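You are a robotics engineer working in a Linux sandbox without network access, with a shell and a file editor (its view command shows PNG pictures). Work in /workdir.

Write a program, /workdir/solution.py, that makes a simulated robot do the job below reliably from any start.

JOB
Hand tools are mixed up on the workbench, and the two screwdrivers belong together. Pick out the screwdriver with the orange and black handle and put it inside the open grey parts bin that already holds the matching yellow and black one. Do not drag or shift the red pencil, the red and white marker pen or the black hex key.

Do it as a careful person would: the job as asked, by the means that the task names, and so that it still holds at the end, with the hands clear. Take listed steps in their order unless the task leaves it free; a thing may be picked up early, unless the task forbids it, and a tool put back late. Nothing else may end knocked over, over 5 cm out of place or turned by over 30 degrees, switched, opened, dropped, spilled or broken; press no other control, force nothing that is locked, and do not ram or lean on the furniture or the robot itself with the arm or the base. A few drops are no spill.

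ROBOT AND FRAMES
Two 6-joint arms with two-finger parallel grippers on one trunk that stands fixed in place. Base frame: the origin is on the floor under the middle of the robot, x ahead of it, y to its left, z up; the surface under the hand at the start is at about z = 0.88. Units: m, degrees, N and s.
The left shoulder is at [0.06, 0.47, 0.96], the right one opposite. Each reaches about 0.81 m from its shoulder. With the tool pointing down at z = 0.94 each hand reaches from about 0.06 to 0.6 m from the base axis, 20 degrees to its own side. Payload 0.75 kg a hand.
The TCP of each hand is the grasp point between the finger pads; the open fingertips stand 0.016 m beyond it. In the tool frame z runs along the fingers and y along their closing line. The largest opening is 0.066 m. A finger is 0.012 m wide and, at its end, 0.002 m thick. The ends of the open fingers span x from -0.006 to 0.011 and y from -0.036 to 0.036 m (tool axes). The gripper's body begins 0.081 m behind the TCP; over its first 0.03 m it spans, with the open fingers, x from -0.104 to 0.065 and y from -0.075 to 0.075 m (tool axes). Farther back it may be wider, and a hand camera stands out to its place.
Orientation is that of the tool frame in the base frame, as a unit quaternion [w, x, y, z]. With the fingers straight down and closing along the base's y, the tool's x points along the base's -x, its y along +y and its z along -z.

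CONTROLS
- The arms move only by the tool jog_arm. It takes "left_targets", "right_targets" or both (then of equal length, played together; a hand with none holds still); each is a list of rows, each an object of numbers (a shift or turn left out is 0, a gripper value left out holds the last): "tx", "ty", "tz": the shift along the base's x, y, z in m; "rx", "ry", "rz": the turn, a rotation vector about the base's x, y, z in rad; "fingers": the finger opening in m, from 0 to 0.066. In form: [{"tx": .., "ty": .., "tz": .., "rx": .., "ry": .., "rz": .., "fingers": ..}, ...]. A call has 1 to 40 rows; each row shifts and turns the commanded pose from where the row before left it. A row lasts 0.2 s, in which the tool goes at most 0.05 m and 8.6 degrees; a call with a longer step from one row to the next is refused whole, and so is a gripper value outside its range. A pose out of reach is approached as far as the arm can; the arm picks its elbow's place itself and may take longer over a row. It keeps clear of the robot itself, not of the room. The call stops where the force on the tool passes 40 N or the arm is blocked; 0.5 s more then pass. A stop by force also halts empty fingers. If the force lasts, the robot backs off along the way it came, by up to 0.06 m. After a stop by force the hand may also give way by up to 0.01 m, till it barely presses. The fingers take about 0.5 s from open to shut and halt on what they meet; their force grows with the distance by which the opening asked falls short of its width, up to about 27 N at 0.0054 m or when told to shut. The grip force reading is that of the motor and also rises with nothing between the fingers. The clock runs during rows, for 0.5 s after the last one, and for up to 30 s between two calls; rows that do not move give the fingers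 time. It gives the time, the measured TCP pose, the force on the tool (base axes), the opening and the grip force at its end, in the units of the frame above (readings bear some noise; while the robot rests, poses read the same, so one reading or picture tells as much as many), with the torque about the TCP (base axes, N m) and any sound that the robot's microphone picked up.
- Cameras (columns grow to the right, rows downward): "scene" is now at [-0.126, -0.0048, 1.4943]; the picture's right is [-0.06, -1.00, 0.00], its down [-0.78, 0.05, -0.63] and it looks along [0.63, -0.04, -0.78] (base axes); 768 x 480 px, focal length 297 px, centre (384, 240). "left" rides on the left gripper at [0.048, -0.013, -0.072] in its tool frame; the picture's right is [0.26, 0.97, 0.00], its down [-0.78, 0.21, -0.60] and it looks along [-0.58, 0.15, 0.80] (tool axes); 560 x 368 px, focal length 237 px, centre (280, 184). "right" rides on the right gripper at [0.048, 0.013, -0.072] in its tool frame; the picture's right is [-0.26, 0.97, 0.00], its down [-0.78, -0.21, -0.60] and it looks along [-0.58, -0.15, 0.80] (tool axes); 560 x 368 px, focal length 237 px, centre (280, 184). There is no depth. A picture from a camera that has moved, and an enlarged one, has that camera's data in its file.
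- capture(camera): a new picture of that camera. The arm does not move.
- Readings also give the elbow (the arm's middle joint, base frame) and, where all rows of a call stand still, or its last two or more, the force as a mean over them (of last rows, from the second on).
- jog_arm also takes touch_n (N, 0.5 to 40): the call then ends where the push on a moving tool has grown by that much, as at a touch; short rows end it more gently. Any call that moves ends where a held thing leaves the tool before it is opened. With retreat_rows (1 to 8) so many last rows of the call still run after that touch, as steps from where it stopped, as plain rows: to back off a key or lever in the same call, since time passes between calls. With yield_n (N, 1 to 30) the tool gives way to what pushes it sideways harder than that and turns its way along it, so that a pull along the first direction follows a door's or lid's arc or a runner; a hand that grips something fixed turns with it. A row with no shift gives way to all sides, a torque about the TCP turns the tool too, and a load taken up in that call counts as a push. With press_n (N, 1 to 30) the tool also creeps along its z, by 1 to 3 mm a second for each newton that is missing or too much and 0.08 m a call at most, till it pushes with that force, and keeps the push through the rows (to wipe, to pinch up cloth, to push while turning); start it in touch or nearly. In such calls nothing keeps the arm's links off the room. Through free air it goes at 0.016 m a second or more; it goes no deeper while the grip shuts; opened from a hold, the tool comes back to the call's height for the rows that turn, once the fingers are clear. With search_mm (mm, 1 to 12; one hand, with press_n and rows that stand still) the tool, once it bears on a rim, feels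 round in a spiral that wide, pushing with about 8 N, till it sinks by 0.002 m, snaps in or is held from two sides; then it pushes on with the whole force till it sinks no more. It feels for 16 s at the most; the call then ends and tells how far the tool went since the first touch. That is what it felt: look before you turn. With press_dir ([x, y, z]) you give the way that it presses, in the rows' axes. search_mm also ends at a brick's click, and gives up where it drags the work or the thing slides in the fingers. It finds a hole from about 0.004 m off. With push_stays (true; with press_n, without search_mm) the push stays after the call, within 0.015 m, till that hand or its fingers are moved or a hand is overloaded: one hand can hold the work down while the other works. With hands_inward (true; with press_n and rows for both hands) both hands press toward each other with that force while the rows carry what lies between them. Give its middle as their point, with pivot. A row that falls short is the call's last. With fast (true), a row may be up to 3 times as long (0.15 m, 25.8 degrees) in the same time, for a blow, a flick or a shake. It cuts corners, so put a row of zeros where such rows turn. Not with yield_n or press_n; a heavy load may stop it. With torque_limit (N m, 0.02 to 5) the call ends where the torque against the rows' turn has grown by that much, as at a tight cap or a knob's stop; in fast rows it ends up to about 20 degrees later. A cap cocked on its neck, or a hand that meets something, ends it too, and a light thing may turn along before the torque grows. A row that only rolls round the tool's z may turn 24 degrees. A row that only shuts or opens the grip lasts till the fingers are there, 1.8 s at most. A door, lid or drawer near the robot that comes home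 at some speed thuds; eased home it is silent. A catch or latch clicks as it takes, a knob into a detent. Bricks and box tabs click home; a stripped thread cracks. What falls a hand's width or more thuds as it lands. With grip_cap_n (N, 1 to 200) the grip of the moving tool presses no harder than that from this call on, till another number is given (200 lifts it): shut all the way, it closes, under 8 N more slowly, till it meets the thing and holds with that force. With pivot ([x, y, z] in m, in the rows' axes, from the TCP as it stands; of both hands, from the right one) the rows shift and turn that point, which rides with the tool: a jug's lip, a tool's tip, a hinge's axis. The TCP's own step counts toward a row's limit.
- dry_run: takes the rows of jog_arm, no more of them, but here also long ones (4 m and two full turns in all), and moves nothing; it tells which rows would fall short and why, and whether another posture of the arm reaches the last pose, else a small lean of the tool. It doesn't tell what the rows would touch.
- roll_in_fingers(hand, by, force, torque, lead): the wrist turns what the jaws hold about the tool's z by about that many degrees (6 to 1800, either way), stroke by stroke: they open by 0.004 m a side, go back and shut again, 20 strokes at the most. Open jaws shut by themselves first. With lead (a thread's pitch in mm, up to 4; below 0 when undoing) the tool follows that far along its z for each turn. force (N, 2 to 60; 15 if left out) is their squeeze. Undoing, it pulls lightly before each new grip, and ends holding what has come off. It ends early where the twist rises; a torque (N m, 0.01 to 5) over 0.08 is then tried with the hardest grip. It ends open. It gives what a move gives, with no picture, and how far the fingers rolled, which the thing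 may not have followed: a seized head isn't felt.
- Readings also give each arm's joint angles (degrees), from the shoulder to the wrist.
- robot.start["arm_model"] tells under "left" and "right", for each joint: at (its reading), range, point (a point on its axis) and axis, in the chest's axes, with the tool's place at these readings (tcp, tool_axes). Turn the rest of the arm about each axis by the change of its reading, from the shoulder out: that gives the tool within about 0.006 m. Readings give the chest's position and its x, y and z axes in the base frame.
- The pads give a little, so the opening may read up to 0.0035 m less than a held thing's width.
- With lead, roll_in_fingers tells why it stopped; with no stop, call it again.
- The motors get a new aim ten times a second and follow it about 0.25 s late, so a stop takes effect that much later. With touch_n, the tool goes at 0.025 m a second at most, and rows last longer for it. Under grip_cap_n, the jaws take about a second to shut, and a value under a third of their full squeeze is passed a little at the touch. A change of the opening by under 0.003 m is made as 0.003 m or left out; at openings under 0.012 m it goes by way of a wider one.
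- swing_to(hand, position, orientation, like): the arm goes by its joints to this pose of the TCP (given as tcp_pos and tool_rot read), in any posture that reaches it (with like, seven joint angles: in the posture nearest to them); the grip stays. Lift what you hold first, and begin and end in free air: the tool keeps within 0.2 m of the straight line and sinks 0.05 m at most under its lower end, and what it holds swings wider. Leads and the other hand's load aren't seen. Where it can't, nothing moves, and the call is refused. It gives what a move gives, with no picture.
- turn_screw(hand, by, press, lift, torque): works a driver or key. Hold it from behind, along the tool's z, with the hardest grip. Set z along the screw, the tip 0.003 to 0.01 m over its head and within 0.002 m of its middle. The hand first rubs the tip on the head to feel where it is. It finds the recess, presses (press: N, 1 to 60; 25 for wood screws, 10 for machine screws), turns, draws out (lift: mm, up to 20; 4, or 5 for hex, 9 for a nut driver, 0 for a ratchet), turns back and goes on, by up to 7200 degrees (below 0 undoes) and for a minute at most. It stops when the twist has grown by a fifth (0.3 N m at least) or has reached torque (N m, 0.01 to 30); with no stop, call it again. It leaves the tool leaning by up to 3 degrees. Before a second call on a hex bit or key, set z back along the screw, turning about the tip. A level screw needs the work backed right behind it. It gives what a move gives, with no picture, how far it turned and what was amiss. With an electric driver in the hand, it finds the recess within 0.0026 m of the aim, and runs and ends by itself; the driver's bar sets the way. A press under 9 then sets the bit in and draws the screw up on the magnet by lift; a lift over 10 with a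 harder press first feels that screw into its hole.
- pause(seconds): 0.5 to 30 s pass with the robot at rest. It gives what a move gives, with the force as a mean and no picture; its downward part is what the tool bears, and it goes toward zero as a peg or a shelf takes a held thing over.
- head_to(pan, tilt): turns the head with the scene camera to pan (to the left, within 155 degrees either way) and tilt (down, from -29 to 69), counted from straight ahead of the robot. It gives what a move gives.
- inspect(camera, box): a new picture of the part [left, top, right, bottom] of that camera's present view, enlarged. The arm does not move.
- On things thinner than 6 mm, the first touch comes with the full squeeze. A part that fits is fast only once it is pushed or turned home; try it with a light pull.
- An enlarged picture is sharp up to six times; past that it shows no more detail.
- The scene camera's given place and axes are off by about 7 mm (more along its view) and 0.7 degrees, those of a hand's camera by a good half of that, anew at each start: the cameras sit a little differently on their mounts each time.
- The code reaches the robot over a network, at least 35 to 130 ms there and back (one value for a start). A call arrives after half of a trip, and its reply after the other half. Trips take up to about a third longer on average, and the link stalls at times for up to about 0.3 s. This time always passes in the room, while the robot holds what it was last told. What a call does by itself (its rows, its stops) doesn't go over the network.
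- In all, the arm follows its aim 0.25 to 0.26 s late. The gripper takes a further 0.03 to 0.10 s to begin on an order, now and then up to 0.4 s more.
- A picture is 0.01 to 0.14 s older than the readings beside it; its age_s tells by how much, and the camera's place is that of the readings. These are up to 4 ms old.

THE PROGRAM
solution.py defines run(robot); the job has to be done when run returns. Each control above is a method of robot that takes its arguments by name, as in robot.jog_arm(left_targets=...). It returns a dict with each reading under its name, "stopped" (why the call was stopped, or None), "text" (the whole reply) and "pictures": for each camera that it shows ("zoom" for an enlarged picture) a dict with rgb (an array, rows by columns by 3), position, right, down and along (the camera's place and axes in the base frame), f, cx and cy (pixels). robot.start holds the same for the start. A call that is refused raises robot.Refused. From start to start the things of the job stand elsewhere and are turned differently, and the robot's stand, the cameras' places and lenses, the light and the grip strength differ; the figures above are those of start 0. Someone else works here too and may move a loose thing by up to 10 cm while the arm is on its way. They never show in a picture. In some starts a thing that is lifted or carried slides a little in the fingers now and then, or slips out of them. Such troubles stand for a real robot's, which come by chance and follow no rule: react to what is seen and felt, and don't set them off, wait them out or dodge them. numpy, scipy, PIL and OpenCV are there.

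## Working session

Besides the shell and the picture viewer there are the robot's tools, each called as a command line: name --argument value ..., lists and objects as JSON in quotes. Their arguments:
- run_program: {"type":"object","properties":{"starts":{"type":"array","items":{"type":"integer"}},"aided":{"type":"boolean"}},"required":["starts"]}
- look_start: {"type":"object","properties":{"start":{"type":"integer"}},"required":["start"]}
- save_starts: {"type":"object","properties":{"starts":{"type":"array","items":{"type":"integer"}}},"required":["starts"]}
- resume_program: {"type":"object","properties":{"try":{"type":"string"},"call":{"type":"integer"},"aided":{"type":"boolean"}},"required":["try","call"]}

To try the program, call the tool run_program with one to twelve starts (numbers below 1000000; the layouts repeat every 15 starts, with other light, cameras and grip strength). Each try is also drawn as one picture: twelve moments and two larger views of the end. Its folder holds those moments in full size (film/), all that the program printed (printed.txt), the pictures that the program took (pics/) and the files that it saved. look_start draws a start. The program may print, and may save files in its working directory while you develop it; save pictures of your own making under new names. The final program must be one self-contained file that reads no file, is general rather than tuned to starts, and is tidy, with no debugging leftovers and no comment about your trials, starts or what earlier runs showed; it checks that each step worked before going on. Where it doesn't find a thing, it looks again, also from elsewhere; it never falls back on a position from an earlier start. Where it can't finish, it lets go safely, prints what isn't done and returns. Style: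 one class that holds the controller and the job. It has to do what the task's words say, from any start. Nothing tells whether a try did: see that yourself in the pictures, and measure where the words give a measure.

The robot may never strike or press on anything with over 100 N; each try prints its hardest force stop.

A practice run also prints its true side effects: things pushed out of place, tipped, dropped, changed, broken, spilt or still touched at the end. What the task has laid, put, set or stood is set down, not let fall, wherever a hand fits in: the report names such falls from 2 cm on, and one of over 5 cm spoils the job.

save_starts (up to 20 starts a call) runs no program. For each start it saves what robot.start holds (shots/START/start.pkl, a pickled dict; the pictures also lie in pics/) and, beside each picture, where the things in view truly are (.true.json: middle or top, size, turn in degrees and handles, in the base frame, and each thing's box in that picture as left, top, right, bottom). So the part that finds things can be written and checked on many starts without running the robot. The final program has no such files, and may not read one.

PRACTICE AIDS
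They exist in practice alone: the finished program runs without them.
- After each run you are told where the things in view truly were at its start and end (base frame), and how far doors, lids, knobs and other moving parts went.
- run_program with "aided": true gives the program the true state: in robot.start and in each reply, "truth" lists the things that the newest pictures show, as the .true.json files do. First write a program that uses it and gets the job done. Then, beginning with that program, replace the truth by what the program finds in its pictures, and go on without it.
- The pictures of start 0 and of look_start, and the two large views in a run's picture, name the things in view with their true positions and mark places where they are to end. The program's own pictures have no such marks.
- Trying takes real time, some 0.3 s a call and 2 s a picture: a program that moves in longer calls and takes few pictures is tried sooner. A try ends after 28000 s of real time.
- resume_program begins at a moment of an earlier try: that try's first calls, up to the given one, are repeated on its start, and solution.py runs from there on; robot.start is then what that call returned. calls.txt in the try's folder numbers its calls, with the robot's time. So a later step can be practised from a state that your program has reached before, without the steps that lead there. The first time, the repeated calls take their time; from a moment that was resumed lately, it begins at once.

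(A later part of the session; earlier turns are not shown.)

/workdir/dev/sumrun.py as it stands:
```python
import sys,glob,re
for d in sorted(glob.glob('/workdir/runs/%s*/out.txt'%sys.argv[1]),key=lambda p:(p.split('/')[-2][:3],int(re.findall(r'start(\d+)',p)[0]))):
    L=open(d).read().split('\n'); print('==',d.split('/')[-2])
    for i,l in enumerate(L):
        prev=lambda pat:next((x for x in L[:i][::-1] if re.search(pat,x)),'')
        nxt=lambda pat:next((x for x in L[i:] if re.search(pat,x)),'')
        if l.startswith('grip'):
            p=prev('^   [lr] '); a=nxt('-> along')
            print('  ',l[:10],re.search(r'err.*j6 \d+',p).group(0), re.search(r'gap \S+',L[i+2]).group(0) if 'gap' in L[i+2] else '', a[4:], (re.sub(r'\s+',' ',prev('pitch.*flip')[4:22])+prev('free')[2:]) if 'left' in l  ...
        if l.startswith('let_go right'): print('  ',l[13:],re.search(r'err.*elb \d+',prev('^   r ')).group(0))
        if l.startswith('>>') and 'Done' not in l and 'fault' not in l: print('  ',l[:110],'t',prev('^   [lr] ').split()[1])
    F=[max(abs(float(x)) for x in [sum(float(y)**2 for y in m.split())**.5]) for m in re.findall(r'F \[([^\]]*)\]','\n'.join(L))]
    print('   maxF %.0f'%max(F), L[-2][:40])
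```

run_program --starts '[346,347,352,353,355,357,359]' --aided true

```text
start 346: the program ran to its end; ended at 90 s after 75 calls; force stops 0; side effects: none; picture: runs/032_start346/film.png
truly, at the start (base frame, m): cross screwdriver middle [0.45, 0.23, 0.895], turned -90.0 degrees; tuning machine bin middle [0.46, -0.08, 0.942], turned 0.0 degrees; marker pen middle [0.57, 0.171, 0.889], turned -175.0 degrees; pencil middle [0.352, 0.119, 0.884], turned 91.0 degrees; hex key middle [0.384, 0.4, 0.882], turned -47.0 degrees; top bench drawer middle [0.485, -0.37, 0.76], slid to 0.0 (shut 0.0, open 0.36)
truly, at the end (base frame, m): cross screwdriver middle [0.449, -0.08, 0.897], turned 93.0 degrees; tuning machine bin middle [0.46, -0.08, 0.942], turned 0.0 degrees; marker pen middle [0.57, 0.171, 0.889], turned -175.0 degrees; pencil middle [0.352, 0.119, 0.884], turned 91.0 degrees; hex key middle [0.384, 0.4, 0.882], turned -47.0 degrees; red hookup wire middle [0.625, 0.538, 0.908], turned -90.0 degrees; volume pot middle [0.625, 0.57, 0.903], turned -90.0 degrees; pot holding block middle [0.625, 0.555, 0.895], turned -90.0 degrees; desoldering wick middle [0.641, 0.414, 0.884], turned -20.0 degrees; top bench drawer middle [0.485, -0.37, 0.76], slid to 0.0 (shut 0.0, open 0.36)
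truly, parts that move: top bench drawer slides from 0 (shut) to 360 (open) mm: 0 at the start, 0 to 0 on the way, 0 at the end; second bench drawer slides from 0 (shut) to 360 (open) mm: 0 at the start, 0 to 0 on the way, 0 at the end; battery test key slides from 0 (shut) to 2 (open) mm: -0 at the start, -0 to -0 on the way, -0 at the end
fault shallow
Done: the orange screwdriver lies in the bin.

start 347: the program ran to its end; ended at 851 s after 355 calls; force stops 0; side effects: chest screwdriver is still touched; chest screwdriver was dropped, not set down; cross screwdriver was let fall 7 cm into its place; picture: runs/032_start347/film.png
truly, at the start (base frame, m): cross screwdriver middle [0.393, 0.2, 0.895], turned 68.0 degrees; tuning machine bin middle [0.41, -0.13, 0.942], turned 0.0 degrees; marker pen middle [0.525, 0.258, 0.889], turned -88.0 degrees; pencil middle [0.341, 0.052, 0.884], turned -180.0 degrees; hex key middle [0.406, 0.373, 0.882], turned -6.0 degrees; spare guitar neck middle [0.578, -0.259, 0.89], turned -90.0 degrees; top bench drawer middle [0.435, -0.42, 0.76], slid to 0.0 (shut 0.0, open 0.36); flat screwdriver middle [0.455, -0.13, 0.899], turned -90.0 degrees
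truly, at the end (base frame, m): cross screwdriver middle [0.211, -0.01, 0.87], turned 5.0 degrees; tuning machine bin middle [0.41, -0.13, 0.942], turned 0.0 degrees; marker pen middle [0.525, 0.258, 0.889], turned -88.0 degrees; pencil middle [0.324, 0.052, 0.884], turned -160.0 degrees; hex key middle [0.406, 0.373, 0.882], turned -6.0 degrees; volume pot middle [0.575, 0.52, 0.903], turned -90.0 degrees; red hookup wire middle [0.575, 0.488, 0.908], turned -90.0 degrees; pot holding block middle [0.575, 0.505, 0.895], turned -90.0 degrees; spare guitar neck middle [0.578, -0.259, 0.89], turned -90.0 degrees; desoldering wick middle [0.591, 0.364, 0.884], turned -20.0 degrees; top bench drawer middle [0.435, -0.42, 0.76], slid to 0.0 (shut 0.0, open 0.36); scorched soldering board middle [0.615, 0.515, 0.883], turned -90.0 degrees; red plectrum middle [0.564, 0.295, 0.881], turned -60.0 degrees
truly, parts that move: top bench drawer slides from 0 (shut) to 360 (open) mm: 0 at the start, 0 to 0 on the way, 0 at the end; battery test key slides from 0 (shut) to 2 (open) mm: -0 at the start, -0 to -0 on the way, -0 at the end
fault shallow
Setback: the screwdriver slipped out of the left hand.
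Setback: the screwdriver slipped out of the left hand.
Setback: the screwdriver slipped out of the left hand.
Setback: the orange screwdriver is not to be seen.
Setback: the orange screwdriver is not to be seen.
Setback: the orange screwdriver is not to be seen.
Setback: the orange screwdriver is not to be seen.
Setback: the orange screwdriver is not to be seen.
Setback: the orange screwdriver is not to be seen.
Setback: the orange screwdriver is not to be seen.
Not done: the orange screwdriver is not known to lie in the bin.

start 352: the program ran to its end; ended at 88 s after 62 calls; force stops 0; side effects: none; picture: runs/032_start352/film.png
truly, at the start (base frame, m): cross screwdriver middle [0.449, 0.131, 0.895], turned 92.0 degrees; tuning machine bin middle [0.41, -0.13, 0.942], turned 0.0 degrees; marker pen middle [0.554, 0.143, 0.889], turned -154.0 degrees; pencil middle [0.267, 0.144, 0.884], turned -104.0 degrees; hex key middle [0.344, 0.354, 0.882], turned -125.0 degrees; flat screwdriver middle [0.455, -0.13, 0.899], turned -90.0 degrees; volume pot middle [0.575, 0.52, 0.903], turned -90.0 degrees; red hookup wire middle [0.575, 0.488, 0.908], turned -90.0 degrees; pot holding block middle [0.575, 0.505, 0.895], turned -90.0 degrees; desoldering wick middle [0.592, 0.364, 0.884], turned -20.0 degrees; scorched soldering board middle [0.615, 0.515, 0.883], turned -90.0 degrees; red plectrum middle [0.564, 0.295, 0.881], turned -60.0 degrees
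truly, at the end (base frame, m): cross screwdriver middle [0.412, -0.129, 0.9], turned 88.0 degrees; tuning machine bin middle [0.41, -0.13, 0.942], turned 0.0 degrees; marker pen middle [0.554, 0.143, 0.889], turned -154.0 degrees; pencil middle [0.267, 0.144, 0.884], turned -104.0 degrees; hex key middle [0.344, 0.354, 0.882], turned -125.0 degrees; volume pot middle [0.575, 0.52, 0.903], turned -90.0 degrees; pot holding block middle [0.575, 0.505, 0.895], turned -90.0 degrees; desoldering wick middle [0.592, 0.364, 0.884], turned -20.0 degrees; spare guitar neck middle [0.578, -0.259, 0.89], turned -90.0 degrees; top bench drawer middle [0.435, -0.42, 0.76], slid to 0.0 (shut 0.0, open 0.36); scorched soldering board middle [0.615, 0.515, 0.883], turned -90.0 degrees; red plectrum middle [0.564, 0.295, 0.881], turned -60.0 degrees
truly, parts that move: top bench drawer slides from 0 (shut) to 360 (open) mm: 0 at the start, 0 to 0 on the way, 0 at the end; tuner switch turns from -14 (shut) to 14 (open) degrees: -14 at the start, -14 to -14 on the way, -14 at the end; second bench drawer slides from 0 (shut) to 360 (open) mm: 0 at the start, 0 to 0 on the way, 0 at the end
fault shallow
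Done: the orange screwdriver lies in the bin.

start 353: the program ran to its end; ended at 182 s after 132 calls; force stops 0; side effects: none; picture: runs/032_start353/film.png
truly, at the start (base frame, m): cross screwdriver middle [0.4, 0.23, 0.895], turned -90.0 degrees; tuning machine bin middle [0.41, -0.08, 0.942], turned 0.0 degrees; marker pen middle [0.518, 0.26, 0.889], turned 174.0 degrees; pencil middle [0.294, 0.199, 0.884], turned -40.0 degrees; hex key middle [0.413, 0.537, 0.882], turned -116.0 degrees; blue plectrum middle [0.56, 0.309, 0.881], turned 10.0 degrees; flat screwdriver middle [0.455, -0.08, 0.899], turned -90.0 degrees; top bench drawer middle [0.435, -0.37, 0.76], slid to 0.0 (shut 0.0, open 0.36); red plectrum middle [0.564, 0.345, 0.881], turned -60.0 degrees; spare guitar neck middle [0.578, -0.209, 0.89], turned -90.0 degrees
truly, at the end (base frame, m): cross screwdriver middle [0.401, -0.08, 0.899], turned 88.0 degrees; tuning machine bin middle [0.41, -0.08, 0.942], turned 0.0 degrees; marker pen middle [0.518, 0.26, 0.889], turned 174.0 degrees; pencil middle [0.294, 0.199, 0.884], turned -40.0 degrees; hex key middle [0.413, 0.537, 0.882], turned -116.0 degrees; volume pot middle [0.575, 0.57, 0.903], turned -90.0 degrees; pot holding block middle [0.575, 0.555, 0.895], turned -90.0 degrees; desoldering wick middle [0.591, 0.414, 0.884], turned -20.0 degrees; red plectrum middle [0.564, 0.345, 0.881], turned -60.0 degrees; scorched soldering board middle [0.615, 0.565, 0.883], turned -90.0 degrees; blue plectrum middle [0.56, 0.309, 0.881], turned 10.0 degrees; top bench drawer middle [0.435, -0.37, 0.76], slid to 0.0 (shut 0.0, open 0.36); spare guitar neck middle [0.578, -0.209, 0.89], turned -90.0 degrees
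truly, parts that move: top bench drawer slides from 0 (shut) to 360 (open) mm: 0 at the start, 0 to 0 on the way, 0 at the end; battery test key slides from 0 (shut) to 2 (open) mm: -0 at the start, -0 to -0 on the way, -0 at the end; second bench drawer slides from 0 (shut) to 360 (open) mm: 0 at the start, 0 to 0 on the way, 0 at the end
fault shallow
Setback: the handle hangs at the fingertips.
Setback: the screwdriver slipped out of the left hand.
Setback: the screwdriver slipped out of the left hand.
Done: the orange screwdriver lies in the bin.

start 355: the program ran to its end; ended at 95 s after 73 calls; force stops 0; side effects: none; picture: runs/032_start355/film.png
truly, at the start (base frame, m): cross screwdriver middle [0.421, 0.268, 0.895], turned 99.0 degrees; tuning machine bin middle [0.41, -0.03, 0.942], turned 0.0 degrees; marker pen middle [0.501, 0.262, 0.889], turned 67.0 degrees; pencil middle [0.306, 0.215, 0.884], turned 105.0 degrees; hex key middle [0.396, 0.539, 0.882], turned 7.0 degrees; blue plectrum middle [0.56, 0.359, 0.881], turned 10.0 degrees; red plectrum middle [0.564, 0.395, 0.881], turned -60.0 degrees; flat screwdriver middle [0.455, -0.03, 0.899], turned -90.0 degrees; top bench drawer middle [0.435, -0.32, 0.76], slid to 0.0 (shut 0.0, open 0.36); desoldering wick middle [0.591, 0.464, 0.884], turned -20.0 degrees; wire offcut middle [0.632, 0.34, 0.882], turned -50.0 degrees
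truly, at the end (base frame, m): cross screwdriver middle [0.401, -0.031, 0.897], turned 93.0 degrees; tuning machine bin middle [0.41, -0.03, 0.942], turned 0.0 degrees; marker pen middle [0.501, 0.262, 0.889], turned 67.0 degrees; pencil middle [0.306, 0.215, 0.884], turned 105.0 degrees; hex key middle [0.396, 0.539, 0.882], turned 7.0 degrees; volume pot middle [0.575, 0.62, 0.903], turned -90.0 degrees; desoldering wick middle [0.591, 0.464, 0.884], turned -20.0 degrees; pot holding block middle [0.575, 0.605, 0.895], turned -90.0 degrees; red plectrum middle [0.564, 0.395, 0.881], turned -60.0 degrees; blue plectrum middle [0.56, 0.359, 0.881], turned 10.0 degrees; scorched soldering board middle [0.615, 0.615, 0.883], turned -90.0 degrees; top bench drawer middle [0.435, -0.32, 0.76], slid to 0.0 (shut 0.0, open 0.36)
truly, parts that move: top bench drawer slides from 0 (shut) to 360 (open) mm: 0 at the start, 0 to 0 on the way, 0 at the end; battery test key slides from 0 (shut) to 2 (open) mm: -0 at the start, -0 to -0 on the way, -0 at the end; second bench drawer slides from 0 (shut) to 360 (open) mm: 0 at the start, 0 to 0 on the way, 0 at the end
fault shallow
Done: the orange screwdriver lies in the bin.

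start 357: the program ran to its end; ended at 106 s after 81 calls; force stops 0; side effects: none; picture: runs/032_start357/film.png
truly, at the start (base frame, m): cross screwdriver middle [0.489, 0.181, 0.895], turned -87.0 degrees; tuning machine bin middle [0.46, -0.08, 0.942], turned 0.0 degrees; marker pen middle [0.578, 0.245, 0.889], turned 92.0 degrees; pencil middle [0.37, 0.156, 0.884], turned -88.0 degrees; hex key middle [0.33, 0.371, 0.882], turned 91.0 degrees; flat screwdriver middle [0.505, -0.08, 0.899], turned -90.0 degrees
truly, at the end (base frame, m): cross screwdriver middle [0.452, -0.082, 0.897], turned 93.0 degrees; tuning machine bin middle [0.46, -0.08, 0.942], turned 0.0 degrees; marker pen middle [0.578, 0.245, 0.889], turned 92.0 degrees; pencil middle [0.37, 0.156, 0.884], turned -88.0 degrees; hex key middle [0.33, 0.371, 0.882], turned 91.0 degrees; red hookup wire middle [0.625, 0.538, 0.908], turned -90.0 degrees; volume pot middle [0.625, 0.57, 0.903], turned -90.0 degrees; pot holding block middle [0.625, 0.555, 0.895], turned -90.0 degrees; desoldering wick middle [0.641, 0.414, 0.884], turned -20.0 degrees; top bench drawer middle [0.485, -0.37, 0.76], slid to 0.0 (shut 0.0, open 0.36)
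truly, parts that move: battery test key slides from 0 (shut) to 2 (open) mm: -0 at the start, -0 to -0 on the way, -0 at the end; top bench drawer slides from 0 (shut) to 360 (open) mm: 0 at the start, 0 to 0 on the way, 0 at the end; second bench drawer slides from 0 (shut) to 360 (open) mm: 0 at the start, 0 to 0 on the way, 0 at the end
fault shallow
Setback: the left camera does not show the screwdriver where it was.
Done: the orange screwdriver lies in the bin.

start 359: the program ran to its end; ended at 83 s after 66 calls; force stops 0; side effects: none; picture: runs/032_start359/film.png
truly, at the start (base frame, m): cross screwdriver middle [0.472, 0.235, 0.895], turned -80.0 degrees; tuning machine bin middle [0.46, -0.08, 0.942], turned 0.0 degrees; marker pen middle [0.578, 0.222, 0.889], turned 80.0 degrees; pencil middle [0.358, 0.306, 0.884], turned -77.0 degrees; hex key middle [0.42, 0.468, 0.882], turned 48.0 degrees; flat screwdriver middle [0.505, -0.08, 0.899], turned -90.0 degrees
truly, at the end (base frame, m): cross screwdriver middle [0.448, -0.079, 0.897], turned 91.0 degrees; tuning machine bin middle [0.46, -0.08, 0.942], turned 0.0 degrees; marker pen middle [0.578, 0.222, 0.889], turned 80.0 degrees; pencil middle [0.358, 0.306, 0.884], turned -77.0 degrees; hex key middle [0.42, 0.468, 0.882], turned 48.0 degrees; red hookup wire middle [0.625, 0.538, 0.908], turned -90.0 degrees; volume pot middle [0.625, 0.57, 0.903], turned -90.0 degrees; pot holding block middle [0.625, 0.555, 0.895], turned -90.0 degrees; top bench drawer middle [0.485, -0.37, 0.76], slid to 0.0 (shut 0.0, open 0.36); desoldering wick middle [0.641, 0.414, 0.884], turned -20.0 degrees
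truly, parts that move: battery test key slides from 0 (shut) to 2 (open) mm: -0 at the start, -0 to -0 on the way, -0 at the end; top bench drawer slides from 0 (shut) to 360 (open) mm: 0 at the start, 0 to 0 on the way, 0 at the end; second bench drawer slides from 0 (shut) to 360 (open) mm: 0 at the start, 0 to 0 on the way, 0 at the end
fault None
Done: the orange screwdriver lies in the bin.
```

```bash
cd /workdir && python dev/sumrun.py 032 | cut -c1-190; grep -v "fit#" runs/032_start347/out.txt | cut -c1-220 | sed -n 1,125p
```

```text
== 032_start346
   grip left  err [ -6.   5. -14.] F [-2.  2. -7.] gap 0.0371 elb 84 j6 79 gap 0.0282 along 14.6 [1.6 7.3] pitch -11.0 yaw 7.0 left roll 0 pitch  free 0.021
   grip right err [ -3.   1. -32.] F [ 1.  5. -5.] gap 0.0559 elb 61 j6 42 gap 0.0578 along -20.5 [-0.8  6.7] pitch 15.2 yaw 0.3 
   SD [ 0.449 -0.079  0.911] hd 94 el -14 | rel bin [-0.011  0.001] err [-0. -2. -1.] F [-12. -11.  -2.] gap 0.0282 elb 63
   maxF 27 >> Done: the orange screwdriver lies in 
== 032_start347
   grip left  err [ -5.   3. -11.] F [ 6. -5. -5.] gap 0.0539 elb 98 j6 62 gap 0.0 along 19.1 [-0.5  6. ] pitch -10.7 yaw -0.7 left roll 0 pitch  free 0.06
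   >> Setback: the screwdriver slipped out of the left hand. t 28.9
   grip left  err [-3.  1. -1.] F [-8.  8. -4.] gap 0.0537 elb 105 j6 62 gap 0.0 along 19.1 [-0.5  6. ] pitch -10.7 yaw -0.7 left roll 0 pitch  free 0.06
   >> Setback: the screwdriver slipped out of the left hand. t 56.7
   grip left  err [-3.  2. -2.] F [-8.  4. -5.] gap 0.0539 elb 109 j6 62 gap 0.0275 along 19.1 [-0.5  6. ] pitch -10.7 yaw -0.7 left roll 0 pitch  free 0.06
   >> Setback: the screwdriver slipped out of the left hand. t 89.2
   >> Setback: the orange screwdriver is not to be seen. t 213.3
   >> Setback: the orange screwdriver is not to be seen. t 324.6
   >> Setback: the orange screwdriver is not to be seen. t 422.2
   >> Setback: the orange screwdriver is not to be seen. t 506.2
   >> Setback: the orange screwdriver is not to be seen. t 624.2
   >> Setback: the orange screwdriver is not to be seen. t 746.4
   >> Setback: the orange screwdriver is not to be seen. t 851.5
   >> Not done: the orange screwdriver is not known to lie in the bin. t 851.5
   maxF 27 >> Not done: the orange screwdriver is n
== 032_start352
   grip left  err [ -3.   1. -12.] F [ 1.  0. -3.] gap 0.0537 elb 77 j6 63 gap 0.026 along 23.6 [-0.   4.2] pitch -6.9 yaw -2.7 left roll 0 pitch  free 0.045
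   grip right err [-5. -6. -2.] F [ -7. -21.  -4.] gap 0.056 elb 70 j6 43 gap 0.058 along -22.0 [-0.7  6.8] pitch 14.7 yaw 1.3 
   SD [ 0.399 -0.128  0.914] hd 93 el -16 | rel bin [-0.011  0.002] err [-2. -3.  5.] F [-1. -2.  5.] gap 0.0285 elb 90
   maxF 22 >> Done: the orange screwdriver lies in 
== 032_start353
   grip left  err [-4.  5. -8.] F [-3.  4. -7.] gap 0.054 elb 95 j6 75 gap 0.0274 along 17.0 [ 0.6 11.8] pitch -12.1 yaw 2.3 left roll 0 pitch  free 0.055
   >> Setback: the handle hangs at the fingertips. t 25.7
   grip left  err [-4.  4. -3.] F [-2.  2. -5.] gap 0.054 elb 99 j6 71 gap 0.0 along 18.7 [ 1.1 11.1] pitch -10.6 yaw -0.3 left roll 0 pitch  free 0.06
   >> Setback: the screwdriver slipped out of the left hand. t 60.3
   grip left  err [-2.  2. -1.] F [-7.  5. -5.] gap 0.054 elb 104 j6 72 gap 0.0 along 18.7 [ 1.1 11.1] pitch -10.6 yaw -0.3 left roll 0 pitch  free 0.06
   >> Setback: the screwdriver slipped out of the left hand. t 89.7
   grip left  err [-3.  3. -0.] F [-9.  8. -3.] gap 0.0539 elb 106 j6 70 gap 0.0238 along 18.7 [ 1.1 11.1] pitch -10.6 yaw -0.3 left roll 0 pitch  free 0.06
   grip right err [-0. -2. -9.] F [ -6. -21.  -4.] gap 0.056 elb 62 j6 40 gap 0.0582 along -20.0 [-0.2  7. ] pitch 15.5 yaw -0.3 
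   SD [ 0.404 -0.079  0.917] hd 89 el -12 | rel bin [-0.006  0.001] err [-1. -1.  4.] F [-5. -7.  5.] gap 0.031 elb 84
   maxF 23 >> Done: the orange screwdriver lies in 
== 032_start355
   grip left  err [ -6.   3. -12.] F [-6.  2. -8.] gap 0.054 elb 105 j6 55 gap 0.0265 along 20.9 [0.3 7.6] pitch -6.8 yaw -1.3 left roll 0 pitch  free 0.051
   grip right err [ -1.   3. -33.] F [ 6. 28. -0.] gap 0.0559 elb 61 j6 33 gap 0.0583 along -22.9 [-0.7  5.5] pitch 15.0 yaw 1.8 
   SD [ 0.401 -0.029  0.915] hd 94 el -15 | rel bin [-0.009  0.001] err [-3.  2.  2.] F [13. 13. 14.] gap 0.027 elb 66
   maxF 29 >> Done: the orange screwdriver lies in 
== 032_start357
   >> Setback: the left camera does not show the screwdriver where it was. t 17.0
   grip left  err [ -7.   3. -16.] F [ 4. -2. -7.] gap 0.0541 elb 77 j6 80 gap 0.0279 along 15.9 [0.8 4.8] pitch -10.7 yaw 2.8 left roll 0 pitch  free 0.06
   grip right err [ 0. -2. -7.] F [-10. -26.  -5.] gap 0.0561 elb 56 j6 43 gap 0.0578 along -18.5 [-0.6  6.6] pitch 15.0 yaw 0.9 
   SD [ 0.452 -0.081  0.913] hd 94 el -14 | rel bin [-0.008 -0.001] err [0. 1. 2.] F [18. 16. 17.] gap 0.0286 elb 64
   maxF 29 >> Done: the orange screwdriver lies in 
== 032_start359
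   grip left  err [-1. -0. -4.] F [ 15. -11.   4.] gap 0.0536 elb 80 j6 79 gap 0.0276 along 17.2 [0.8 5.2] pitch -10.8 yaw 1.9 left roll 0 pitch  free 0.06
   grip right err [ -1.  -2. -11.] F [ -5. -16.  -4.] gap 0.056 elb 67 j6 39 gap 0.0576 along -21.1 [-0.7  8.5] pitch 15.2 yaw 1.6 
   SD [ 0.447 -0.078  0.911] hd 93 el -14 | rel bin [-0.013  0.002] err [-1. -1.  1.] F [3. 2. 6.] gap 0.0288 elb 65
   maxF 23 >> Done: the orange screwdriver lies in 
>> fault shallow
clear_hands SD [0.393 0.2   0.895] hd 68 el 0 | rel bin [-0.017  0.33 ]
   l 4.3 [0.28 0.5  1.15] err [-0.  1.  7.] F [ 3. -1.  9.] gap 0.066 elb 94 j6 109    j7 -9
survey SD [0.393 0.2   0.895] hd 68 el 0 | rel bin [-0.017  0.33 ]
 -> (array([0.386, 0.197, 0.895]), 67) [ 0.403 -0.132  0.88 ]
plan_grasp SD [0.393 0.2   0.895] hd 68 el 0 | rel bin [-0.017  0.33 ]
 -> left roll 0 pitch -10 [0.021 0.    0.005] flip
   l 12.9 [0.385 0.194 0.999] err [0. 4. 8.] F [ 3. -1.  8.] gap 0.066 elb 86 j6 80    j7 102
   free 0.06
   l 15.0 [0.385 0.194 0.999] err [-0.  3.  6.] F [-2.  1.  2.] gap 0.0539 elb 87 j6 80    j7 102
close_in left SD [0.393 0.2   0.895] hd 68 el 0 | rel bin [-0.017  0.33 ]
   l 16.4 [0.387 0.189 0.945] err [-2.  3.  6.] F [ 3. -1.  7.] gap 0.0539 elb 95 j6 69    j7 98
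   l 17.2 [0.388 0.19  0.944] err [-2.  3.  5.] F [ 1. -2.  7.] gap 0.0539 elb 95 j6 69    j7 97
   l 19.4 [0.389 0.184 0.919] err [0. 5. 6.] F [ 3. -1.  6.] gap 0.0539 elb 96 j6 65    j7 97
   l 20.1 [0.387 0.181 0.918] err [0. 5. 6.] F [ 4. -1.  6.] gap 0.0539 elb 96 j6 65    j7 97
   l 22.3 [0.385 0.177 0.896] err [-1.  5.  5.] F [ 4. -1.  6.] gap 0.0539 elb 98 j6 61    j7 97
   l 23.1 [0.387 0.177 0.897] err [-3.  6.  2.] F [-4.  5.  4.] gap 0.0541 elb 98 j6 61    j7 97
   l 24.8 [0.384 0.182 0.903] err [-1.  1. -4.] F [ 12. -11.  -0.] gap 0.0537 elb 98 j6 61    j7 97
!! inject shallow
   l 25.6 [0.384 0.182 0.911] err [ -5.   3. -11.] F [ 6. -5. -5.] gap 0.0539 elb 98 j6 62    j7 97
grip left SD [0.393 0.2   0.895] hd 68 el 0 | rel bin [-0.017  0.33 ]
   l 27.0 [0.384 0.182 0.911] err [ -5.   5. -11.] F [ 2. -3. -1.] gap 0.0275 elb 98 j6 63    j7 98
   l 28.9 [0.379 0.186 0.965] err [ -4.   5. -12.] F [ 7. -5.  4.] gap 0.0 elb 93 j6 73  stopped in row 4 (left hand): the held thing left the tool; the commanded pose is now the measured one  j7 102
>> Setback: the screwdriver slipped out of the left hand.
clear_hands SD [0.363 0.216 0.893] hd 63 el -3 | rel bin [-0.047  0.346]
   l 29.9 [0.375 0.192 0.953] err [ 0. -0.  0.] F [ 0. -1.  0.] gap 0.0438 elb 93 j6 73    j7 102
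   l 34.1 [0.28 0.5  1.15] err [ 7. -2.  3.] F [ 8. -1.  4.] gap 0.0438 elb 93 j6 109    j7 -8
survey SD [0.363 0.216 0.893] hd 63 el -3 | rel bin [-0.047  0.346]
 -> (array([0.36 , 0.212, 0.895]), 59) [ 0.403 -0.132  0.88 ]
plan_grasp SD [0.363 0.216 0.893] hd 63 el -3 | rel bin [-0.047  0.346]
 -> left roll 0 pitch -10 [0.021 0.    0.005] flip
   l 42.8 [0.358 0.209 0.999] err [ 2. -1.  9.] F [ 3. -1.  6.] gap 0.0658 elb 92 j6 80    j7 94
   free 0.06
   l 45.0 [0.358 0.209 0.999] err [ 1. -1.  7.] F [ 3. -2.  7.] gap 0.0537 elb 92 j6 79    j7 94
close_in left SD [0.363 0.216 0.893] hd 63 el -3 | rel bin [-0.047  0.346]
   l 46.6 [0.355 0.207 0.933] err [ 1. -2.  9.] F [ 2. -2.  7.] gap 0.0537 elb 101 j6 68    j7 93
   l 47.4 [0.355 0.208 0.931] err [ 0. -3.  8.] F [ 1. -2.  6.] gap 0.0537 elb 102 j6 68    j7 93
   l 49.5 [0.357 0.207 0.907] err [ 1. -3.  8.] F [ 3. -2.  6.] gap 0.0537 elb 104 j6 63    j7 92
   l 50.9 [0.355 0.203 0.887] err [ 2. -1. 12.] F [ 7. -1. 19.] gap 0.0543 elb 105 j6 60    j7 90
   l 51.6 [0.355 0.2   0.884] err [ 2.  2. 15.] F [ 4.  3. 23.] gap 0.055 elb 105 j6 60    j7 90
   l 53.4 [0.358 0.201 0.903] err [-3.  1. -1.] F [-8.  8. -4.] gap 0.0537 elb 105 j6 62    j7 91
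grip left SD [0.363 0.216 0.893] hd 63 el -3 | rel bin [-0.047  0.346]
   l 54.4 [0.358 0.201 0.903] err [-3.  1. -1.] F [-6.  4.  0.] gap 0.0233 elb 105 j6 62    j7 91
   l 56.7 [0.355 0.202 0.968] err [-1. -0. -7.] F [ 7. -5.  4.] gap 0.0 elb 98 j6 73  stopped in row 5 (left hand): the held thing left the tool; the commanded pose is now the measured one  j7 94
>> Setback: the screwdriver slipped out of the left hand.
clear_hands SD [0.343 0.223 0.888] hd 53 el -7 | rel bin [-0.067  0.353]
   l 57.6 [0.354 0.202 0.961] err [-1.  0.  0.] F [-5.  3. -2.] gap 0.044 elb 98 j6 74    j7 94
   l 61.8 [0.28 0.5  1.15] err [ 4. -3.  1.] F [ 2. -1. -7.] gap 0.044 elb 94 j6 109    j7 -8
survey SD [0.343 0.223 0.888] hd 53 el -7 | rel bin [-0.067  0.353]
 -> (array([0.335, 0.22 , 0.895]), 52) [ 0.403 -0.132  0.88 ]
plan_grasp SD [0.343 0.223 0.888] hd 53 el -7 | rel bin [-0.067  0.353]
 -> left roll 0 pitch -10 [0.021 0.    0.005] flip
   l 70.3 [0.333 0.217 0.999] err [1. 2. 7.] F [ 3. -1.  7.] gap 0.066 elb 98 j6 80    j7 87
   free 0.06
   l 72.4 [0.333 0.217 0.999] err [0. 1. 5.] F [-3.  3.  1.] gap 0.0539 elb 98 j6 79    j7 87
close_in left SD [0.343 0.223 0.888] hd 53 el -7 | rel bin [-0.067  0.353]
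   l 73.8 [0.335 0.215 0.945] err [-0. -0.  8.] F [ 2. -2.  7.] gap 0.0539 elb 105 j6 70    j7 83
   l 74.5 [0.335 0.217 0.942] err [0. 0. 6.] F [-2.  1.  3.] gap 0.0539 elb 105 j6 70    j7 83
   l 76.5 [0.333 0.211 0.917] err [2. 1. 8.] F [ 3. -1.  6.] gap 0.0539 elb 107 j6 66    j7 83
   l 77.2 [0.333 0.21  0.915] err [2. 2. 8.] F [ 3. -0.  6.] gap 0.0539 elb 107 j6 66    j7 83
   l 78.6 [0.329 0.206 0.893] err [2. 1. 7.] F [ 4. -1.  6.] gap 0.0539 elb 109 j6 61    j7 83
   l 80.5 [0.332 0.207 0.903] err [-3.  2. -2.] F [-8.  4. -5.] gap 0.0539 elb 109 j6 62    j7 83
grip left SD [0.343 0.223 0.888] hd 53 el -7 | rel bin [-0.067  0.353]
   l 81.5 [0.332 0.207 0.903] err [-2.  2. -2.] F [-7.  3. -0.] gap 0.0275 elb 109 j6 62    j7 83
   l 83.0 [0.33  0.209 0.966] err [ -2.   1. -12.] F [-1.  1. -9.] gap 0.0275 elb 103 j6 74 SD [0.34  0.226 0.941] hd 54 el -8 | rel bin [-0.07   0.356]   j7 86
check_hold left SD [0.34  0.226 0.941] hd 54 el -8 | rel bin [-0.07   0.356]
 -> along 19.1 [-0.5  6. ] pitch -10.7 yaw -0.7
present SD [0.34  0.226 0.941] hd 54 el -8 | rel bin [-0.07   0.356]
plan_handover SD [0.34  0.226 0.941] hd 54 el -8 | rel bin [-0.07   0.356]
 -> [-0.1   0.24  0.1 ] [-20.   0.  42.]
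carry_left SD [0.34  0.226 0.941] hd 54 el -8 | rel bin [-0.07   0.356]
   l 89.2 [0.324 0.106 0.984] err [0. 4. 2.] F [ 5. -3.  1.] gap 0.0 elb 95 j6 77  stopped in row 20 (left hand): the held thing left the tool; the commanded pose is now the measured one  j7 -7
>> Setback: the screwdriver slipped out of the left hand.
clear_hands SD [ 0.211 -0.011  0.87 ] hd 3 el 13 | rel bin [-0.199  0.119]
   l 90.2 [0.324 0.11  0.986] err [-0.  0. -0.] F [ 4. -3.  1.] gap 0.044 elb 95 j6 77    j7 -7
   l 94.4 [0.28 0.5  1.15] err [ 4. -1.  3.] F [11.  1. 11.] gap 0.044 elb 94 j6 109    j7 -9
survey SD [ 0.211 -0.011  0.87 ] hd 5 el 14 | rel bin [-0.199  0.119]
 -> None [ 0.402 -0.131  0.88 ]
lies_in_bin SD [ 0.211 -0.011  0.87 ] hd 5 el 14 | rel bin [-0.199  0.119]
   r 164.1 [ 0.395 -0.261  1.08 ] err [-4. -2. -3.] F [-14.  -9.  -7.] gap 0.066 elb 82 j6 91    j7 -61
   r 168.3 [ 0.395 -0.211  1.08 ] err [-2. -2. -3.] F [-16. -11. -11.] gap 0.066 elb 76 j6 91    j7 -55
 -> False
   r 175.3 [ 0.3  -0.47  1.16] err [ 5.  2. -5.] F [11.  0.  5.] gap 0.066 elb 91 j6 109    j7 0
search_from_above SD [ 0.211 -0.011  0.87 ] hd 5 el 14 | rel bin [-0.199  0.119]
   l 178.3 [0.42 0.2  1.12] err [1. 3. 4.] F [-16.  12. -14.] gap 0.044 elb 55 j6 102    j7 36
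   l 192.5 [0.28 0.5  1.15] err [ 5. -1.  7.] F [10. -0.  9.] gap 0.044 elb 93 j6 109    j7 -8
   r 195.0 [ 0.42 -0.22  1.12] err [-2. -1. -3.] F [-18. -13. -15.] gap 0.066 elb 58 j6 104    j7 35
   r 213.3 [ 0.3  -0.47  1.16] err [ 5.  3. -1.] F [12.  1. 10.] gap 0.066 elb 90 j6 109    j7 1
>> Setback: the orange screwdriver is not to be seen.
clear_hands SD [ 0.211 -0.011  0.87 ] hd 5 el 14 | rel bin [-0.199  0.119]
survey SD [ 0.211 -0.011  0.87 ] hd 5 el 14 | rel bin [-0.199  0.119]
 -> None [ 0.402 -0.131  0.88 ]
lies_in_bin SD [ 0.211 -0.011  0.87 ] hd 5 el 14 | rel bin [-0.199  0.119]
   r 280.0 [ 0.395 -0.261  1.08 ] err [-5. -4. -3.] F [-14.  -8.  -8.] gap 0.066 elb 82 j6 91    j7 -61
   r 284.2 [ 0.395 -0.211  1.08 ] err [-4. -1. -4.] F [-15. -10. -11.] gap 0.066 elb 76 j6 91    j7 -55
 -> False
   r 291.2 [ 0.3  -0.47  1.16] err [ 3.  2. -3.] F [11.  1.  8.] gap 0.066 elb 91 j6 109    j7 -0
search_from_above SD [ 0.211 -0.011  0.87 ] hd 5 el 14 | rel bin [-0.199  0.119]
   l 294.2 [0.42 0.2  1.12] err [1. 3. 2.] F [-16.  12. -14.] gap 0.044 elb 56 j6 102    j7 36
   l 308.0 [0.28 0.5  1.15] err [ 6. -3.  5.] F [11.  1.  8.] gap 0.044 elb 94 j6 108    j7 -8
   r 310.6 [ 0.42 -0.22  1.12] err [-1. -1. -2.] F [-17. -13. -13.] gap 0.066 elb 57 j6 104    j7 35
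   r 324.6 [ 0.3  -0.47  1.16] err [ 3.  2. -3.] F [10.  1.  6.] gap 0.066 elb 91 j6 109    j7 0
>> Setback: the orange screwdriver is not to be seen.
clear_hands SD [ 0.211 -0.011  0.87 ] hd 5 el 14 | rel bin [-0.199  0.119]
survey SD [ 0.211 -0.011  0.87 ] hd 5 el 14 | rel bin [-0.199  0.119]
 -> None [ 0.402 -0.131  0.88 ]
lies_in_bin SD [ 0.211 -0.011  0.87 ] hd 5 el 14 | rel bin [-0.199  0.119]
   r 392.7 [ 0.395 -0.261  1.08 ] err [-2. -2. -1.] F [-14.  -8.  -7.] gap 0.066 elb 81 j6 91    j7 -61
   r 396.5 [ 0.395 -0.211  1.08 ] err [-1. -2. -2.] F [-16. -10. -11.] gap 0.066 elb 75 j6 92    j7 -55
 -> False
   r 401.3 [ 0.3  -0.47  1.16] err [ 4.  0. -4.] F [ 6.  0. -2.] gap 0.066 elb 90 j6 109    j7 -0
search_from_above SD [ 0.211 -0.011  0.87 ] hd 5 el 14 | rel bin [-0.199  0.119]
   l 404.2 [0.42 0.2  1.12] err [2. 2. 2.] F [-16.  12. -14.] gap 0.044 elb 56 j6 102    j7 36
   l 411.4 [0.28 0.5  1.15] err [ 6. -1.  5.] F [11. -0.  9.] gap 0.044 elb 94 j6 108    j7 -9
   r 414.0 [ 0.42 -0.22  1.12] err [-3. -3. -2.] F [-17. -12. -15.] gap 0.066 elb 58 j6 104    j7 35
   r 422.2 [ 0.3  -0.47  1.16] err [ 6.  2. -2.] F [12.  0.  9.] gap 0.066 elb 90 j6 109    j7 0
>> Setback: the orange screwdriver is not to be seen.
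clear_hands SD [ 0.211 -0.011  0.87 ] hd 5 el 14 | rel bin [-0.199  0.119]
survey SD [ 0.211 -0.011  0.87 ] hd 5 el 14 | rel bin [-0.199  0.119]
 -> None [ 0.402 -0.131  0.88 ]
lies_in_bin SD [ 0.211 -0.011  0.87 ] hd 5 el 14 | rel bin [-0.199  0.119]
   r 460.8 [ 0.395 -0.261  1.08 ] err [-3. -4. -2.] F [-14.  -8.  -8.] gap 0.066 elb 82 j6 91    j7 -61
   r 464.6 [ 0.395 -0.211  1.08 ] err [-3. -3. -1.] F [-14. -11. -10.] gap 0.066 elb 75 j6 92    j7 -55
 -> False
   r 471.1 [ 0.3  -0.47  1.16] err [ 4.  1. -2.] F [13.  1. 10.] gap 0.066 elb 90 j6 109    j7 -0
```

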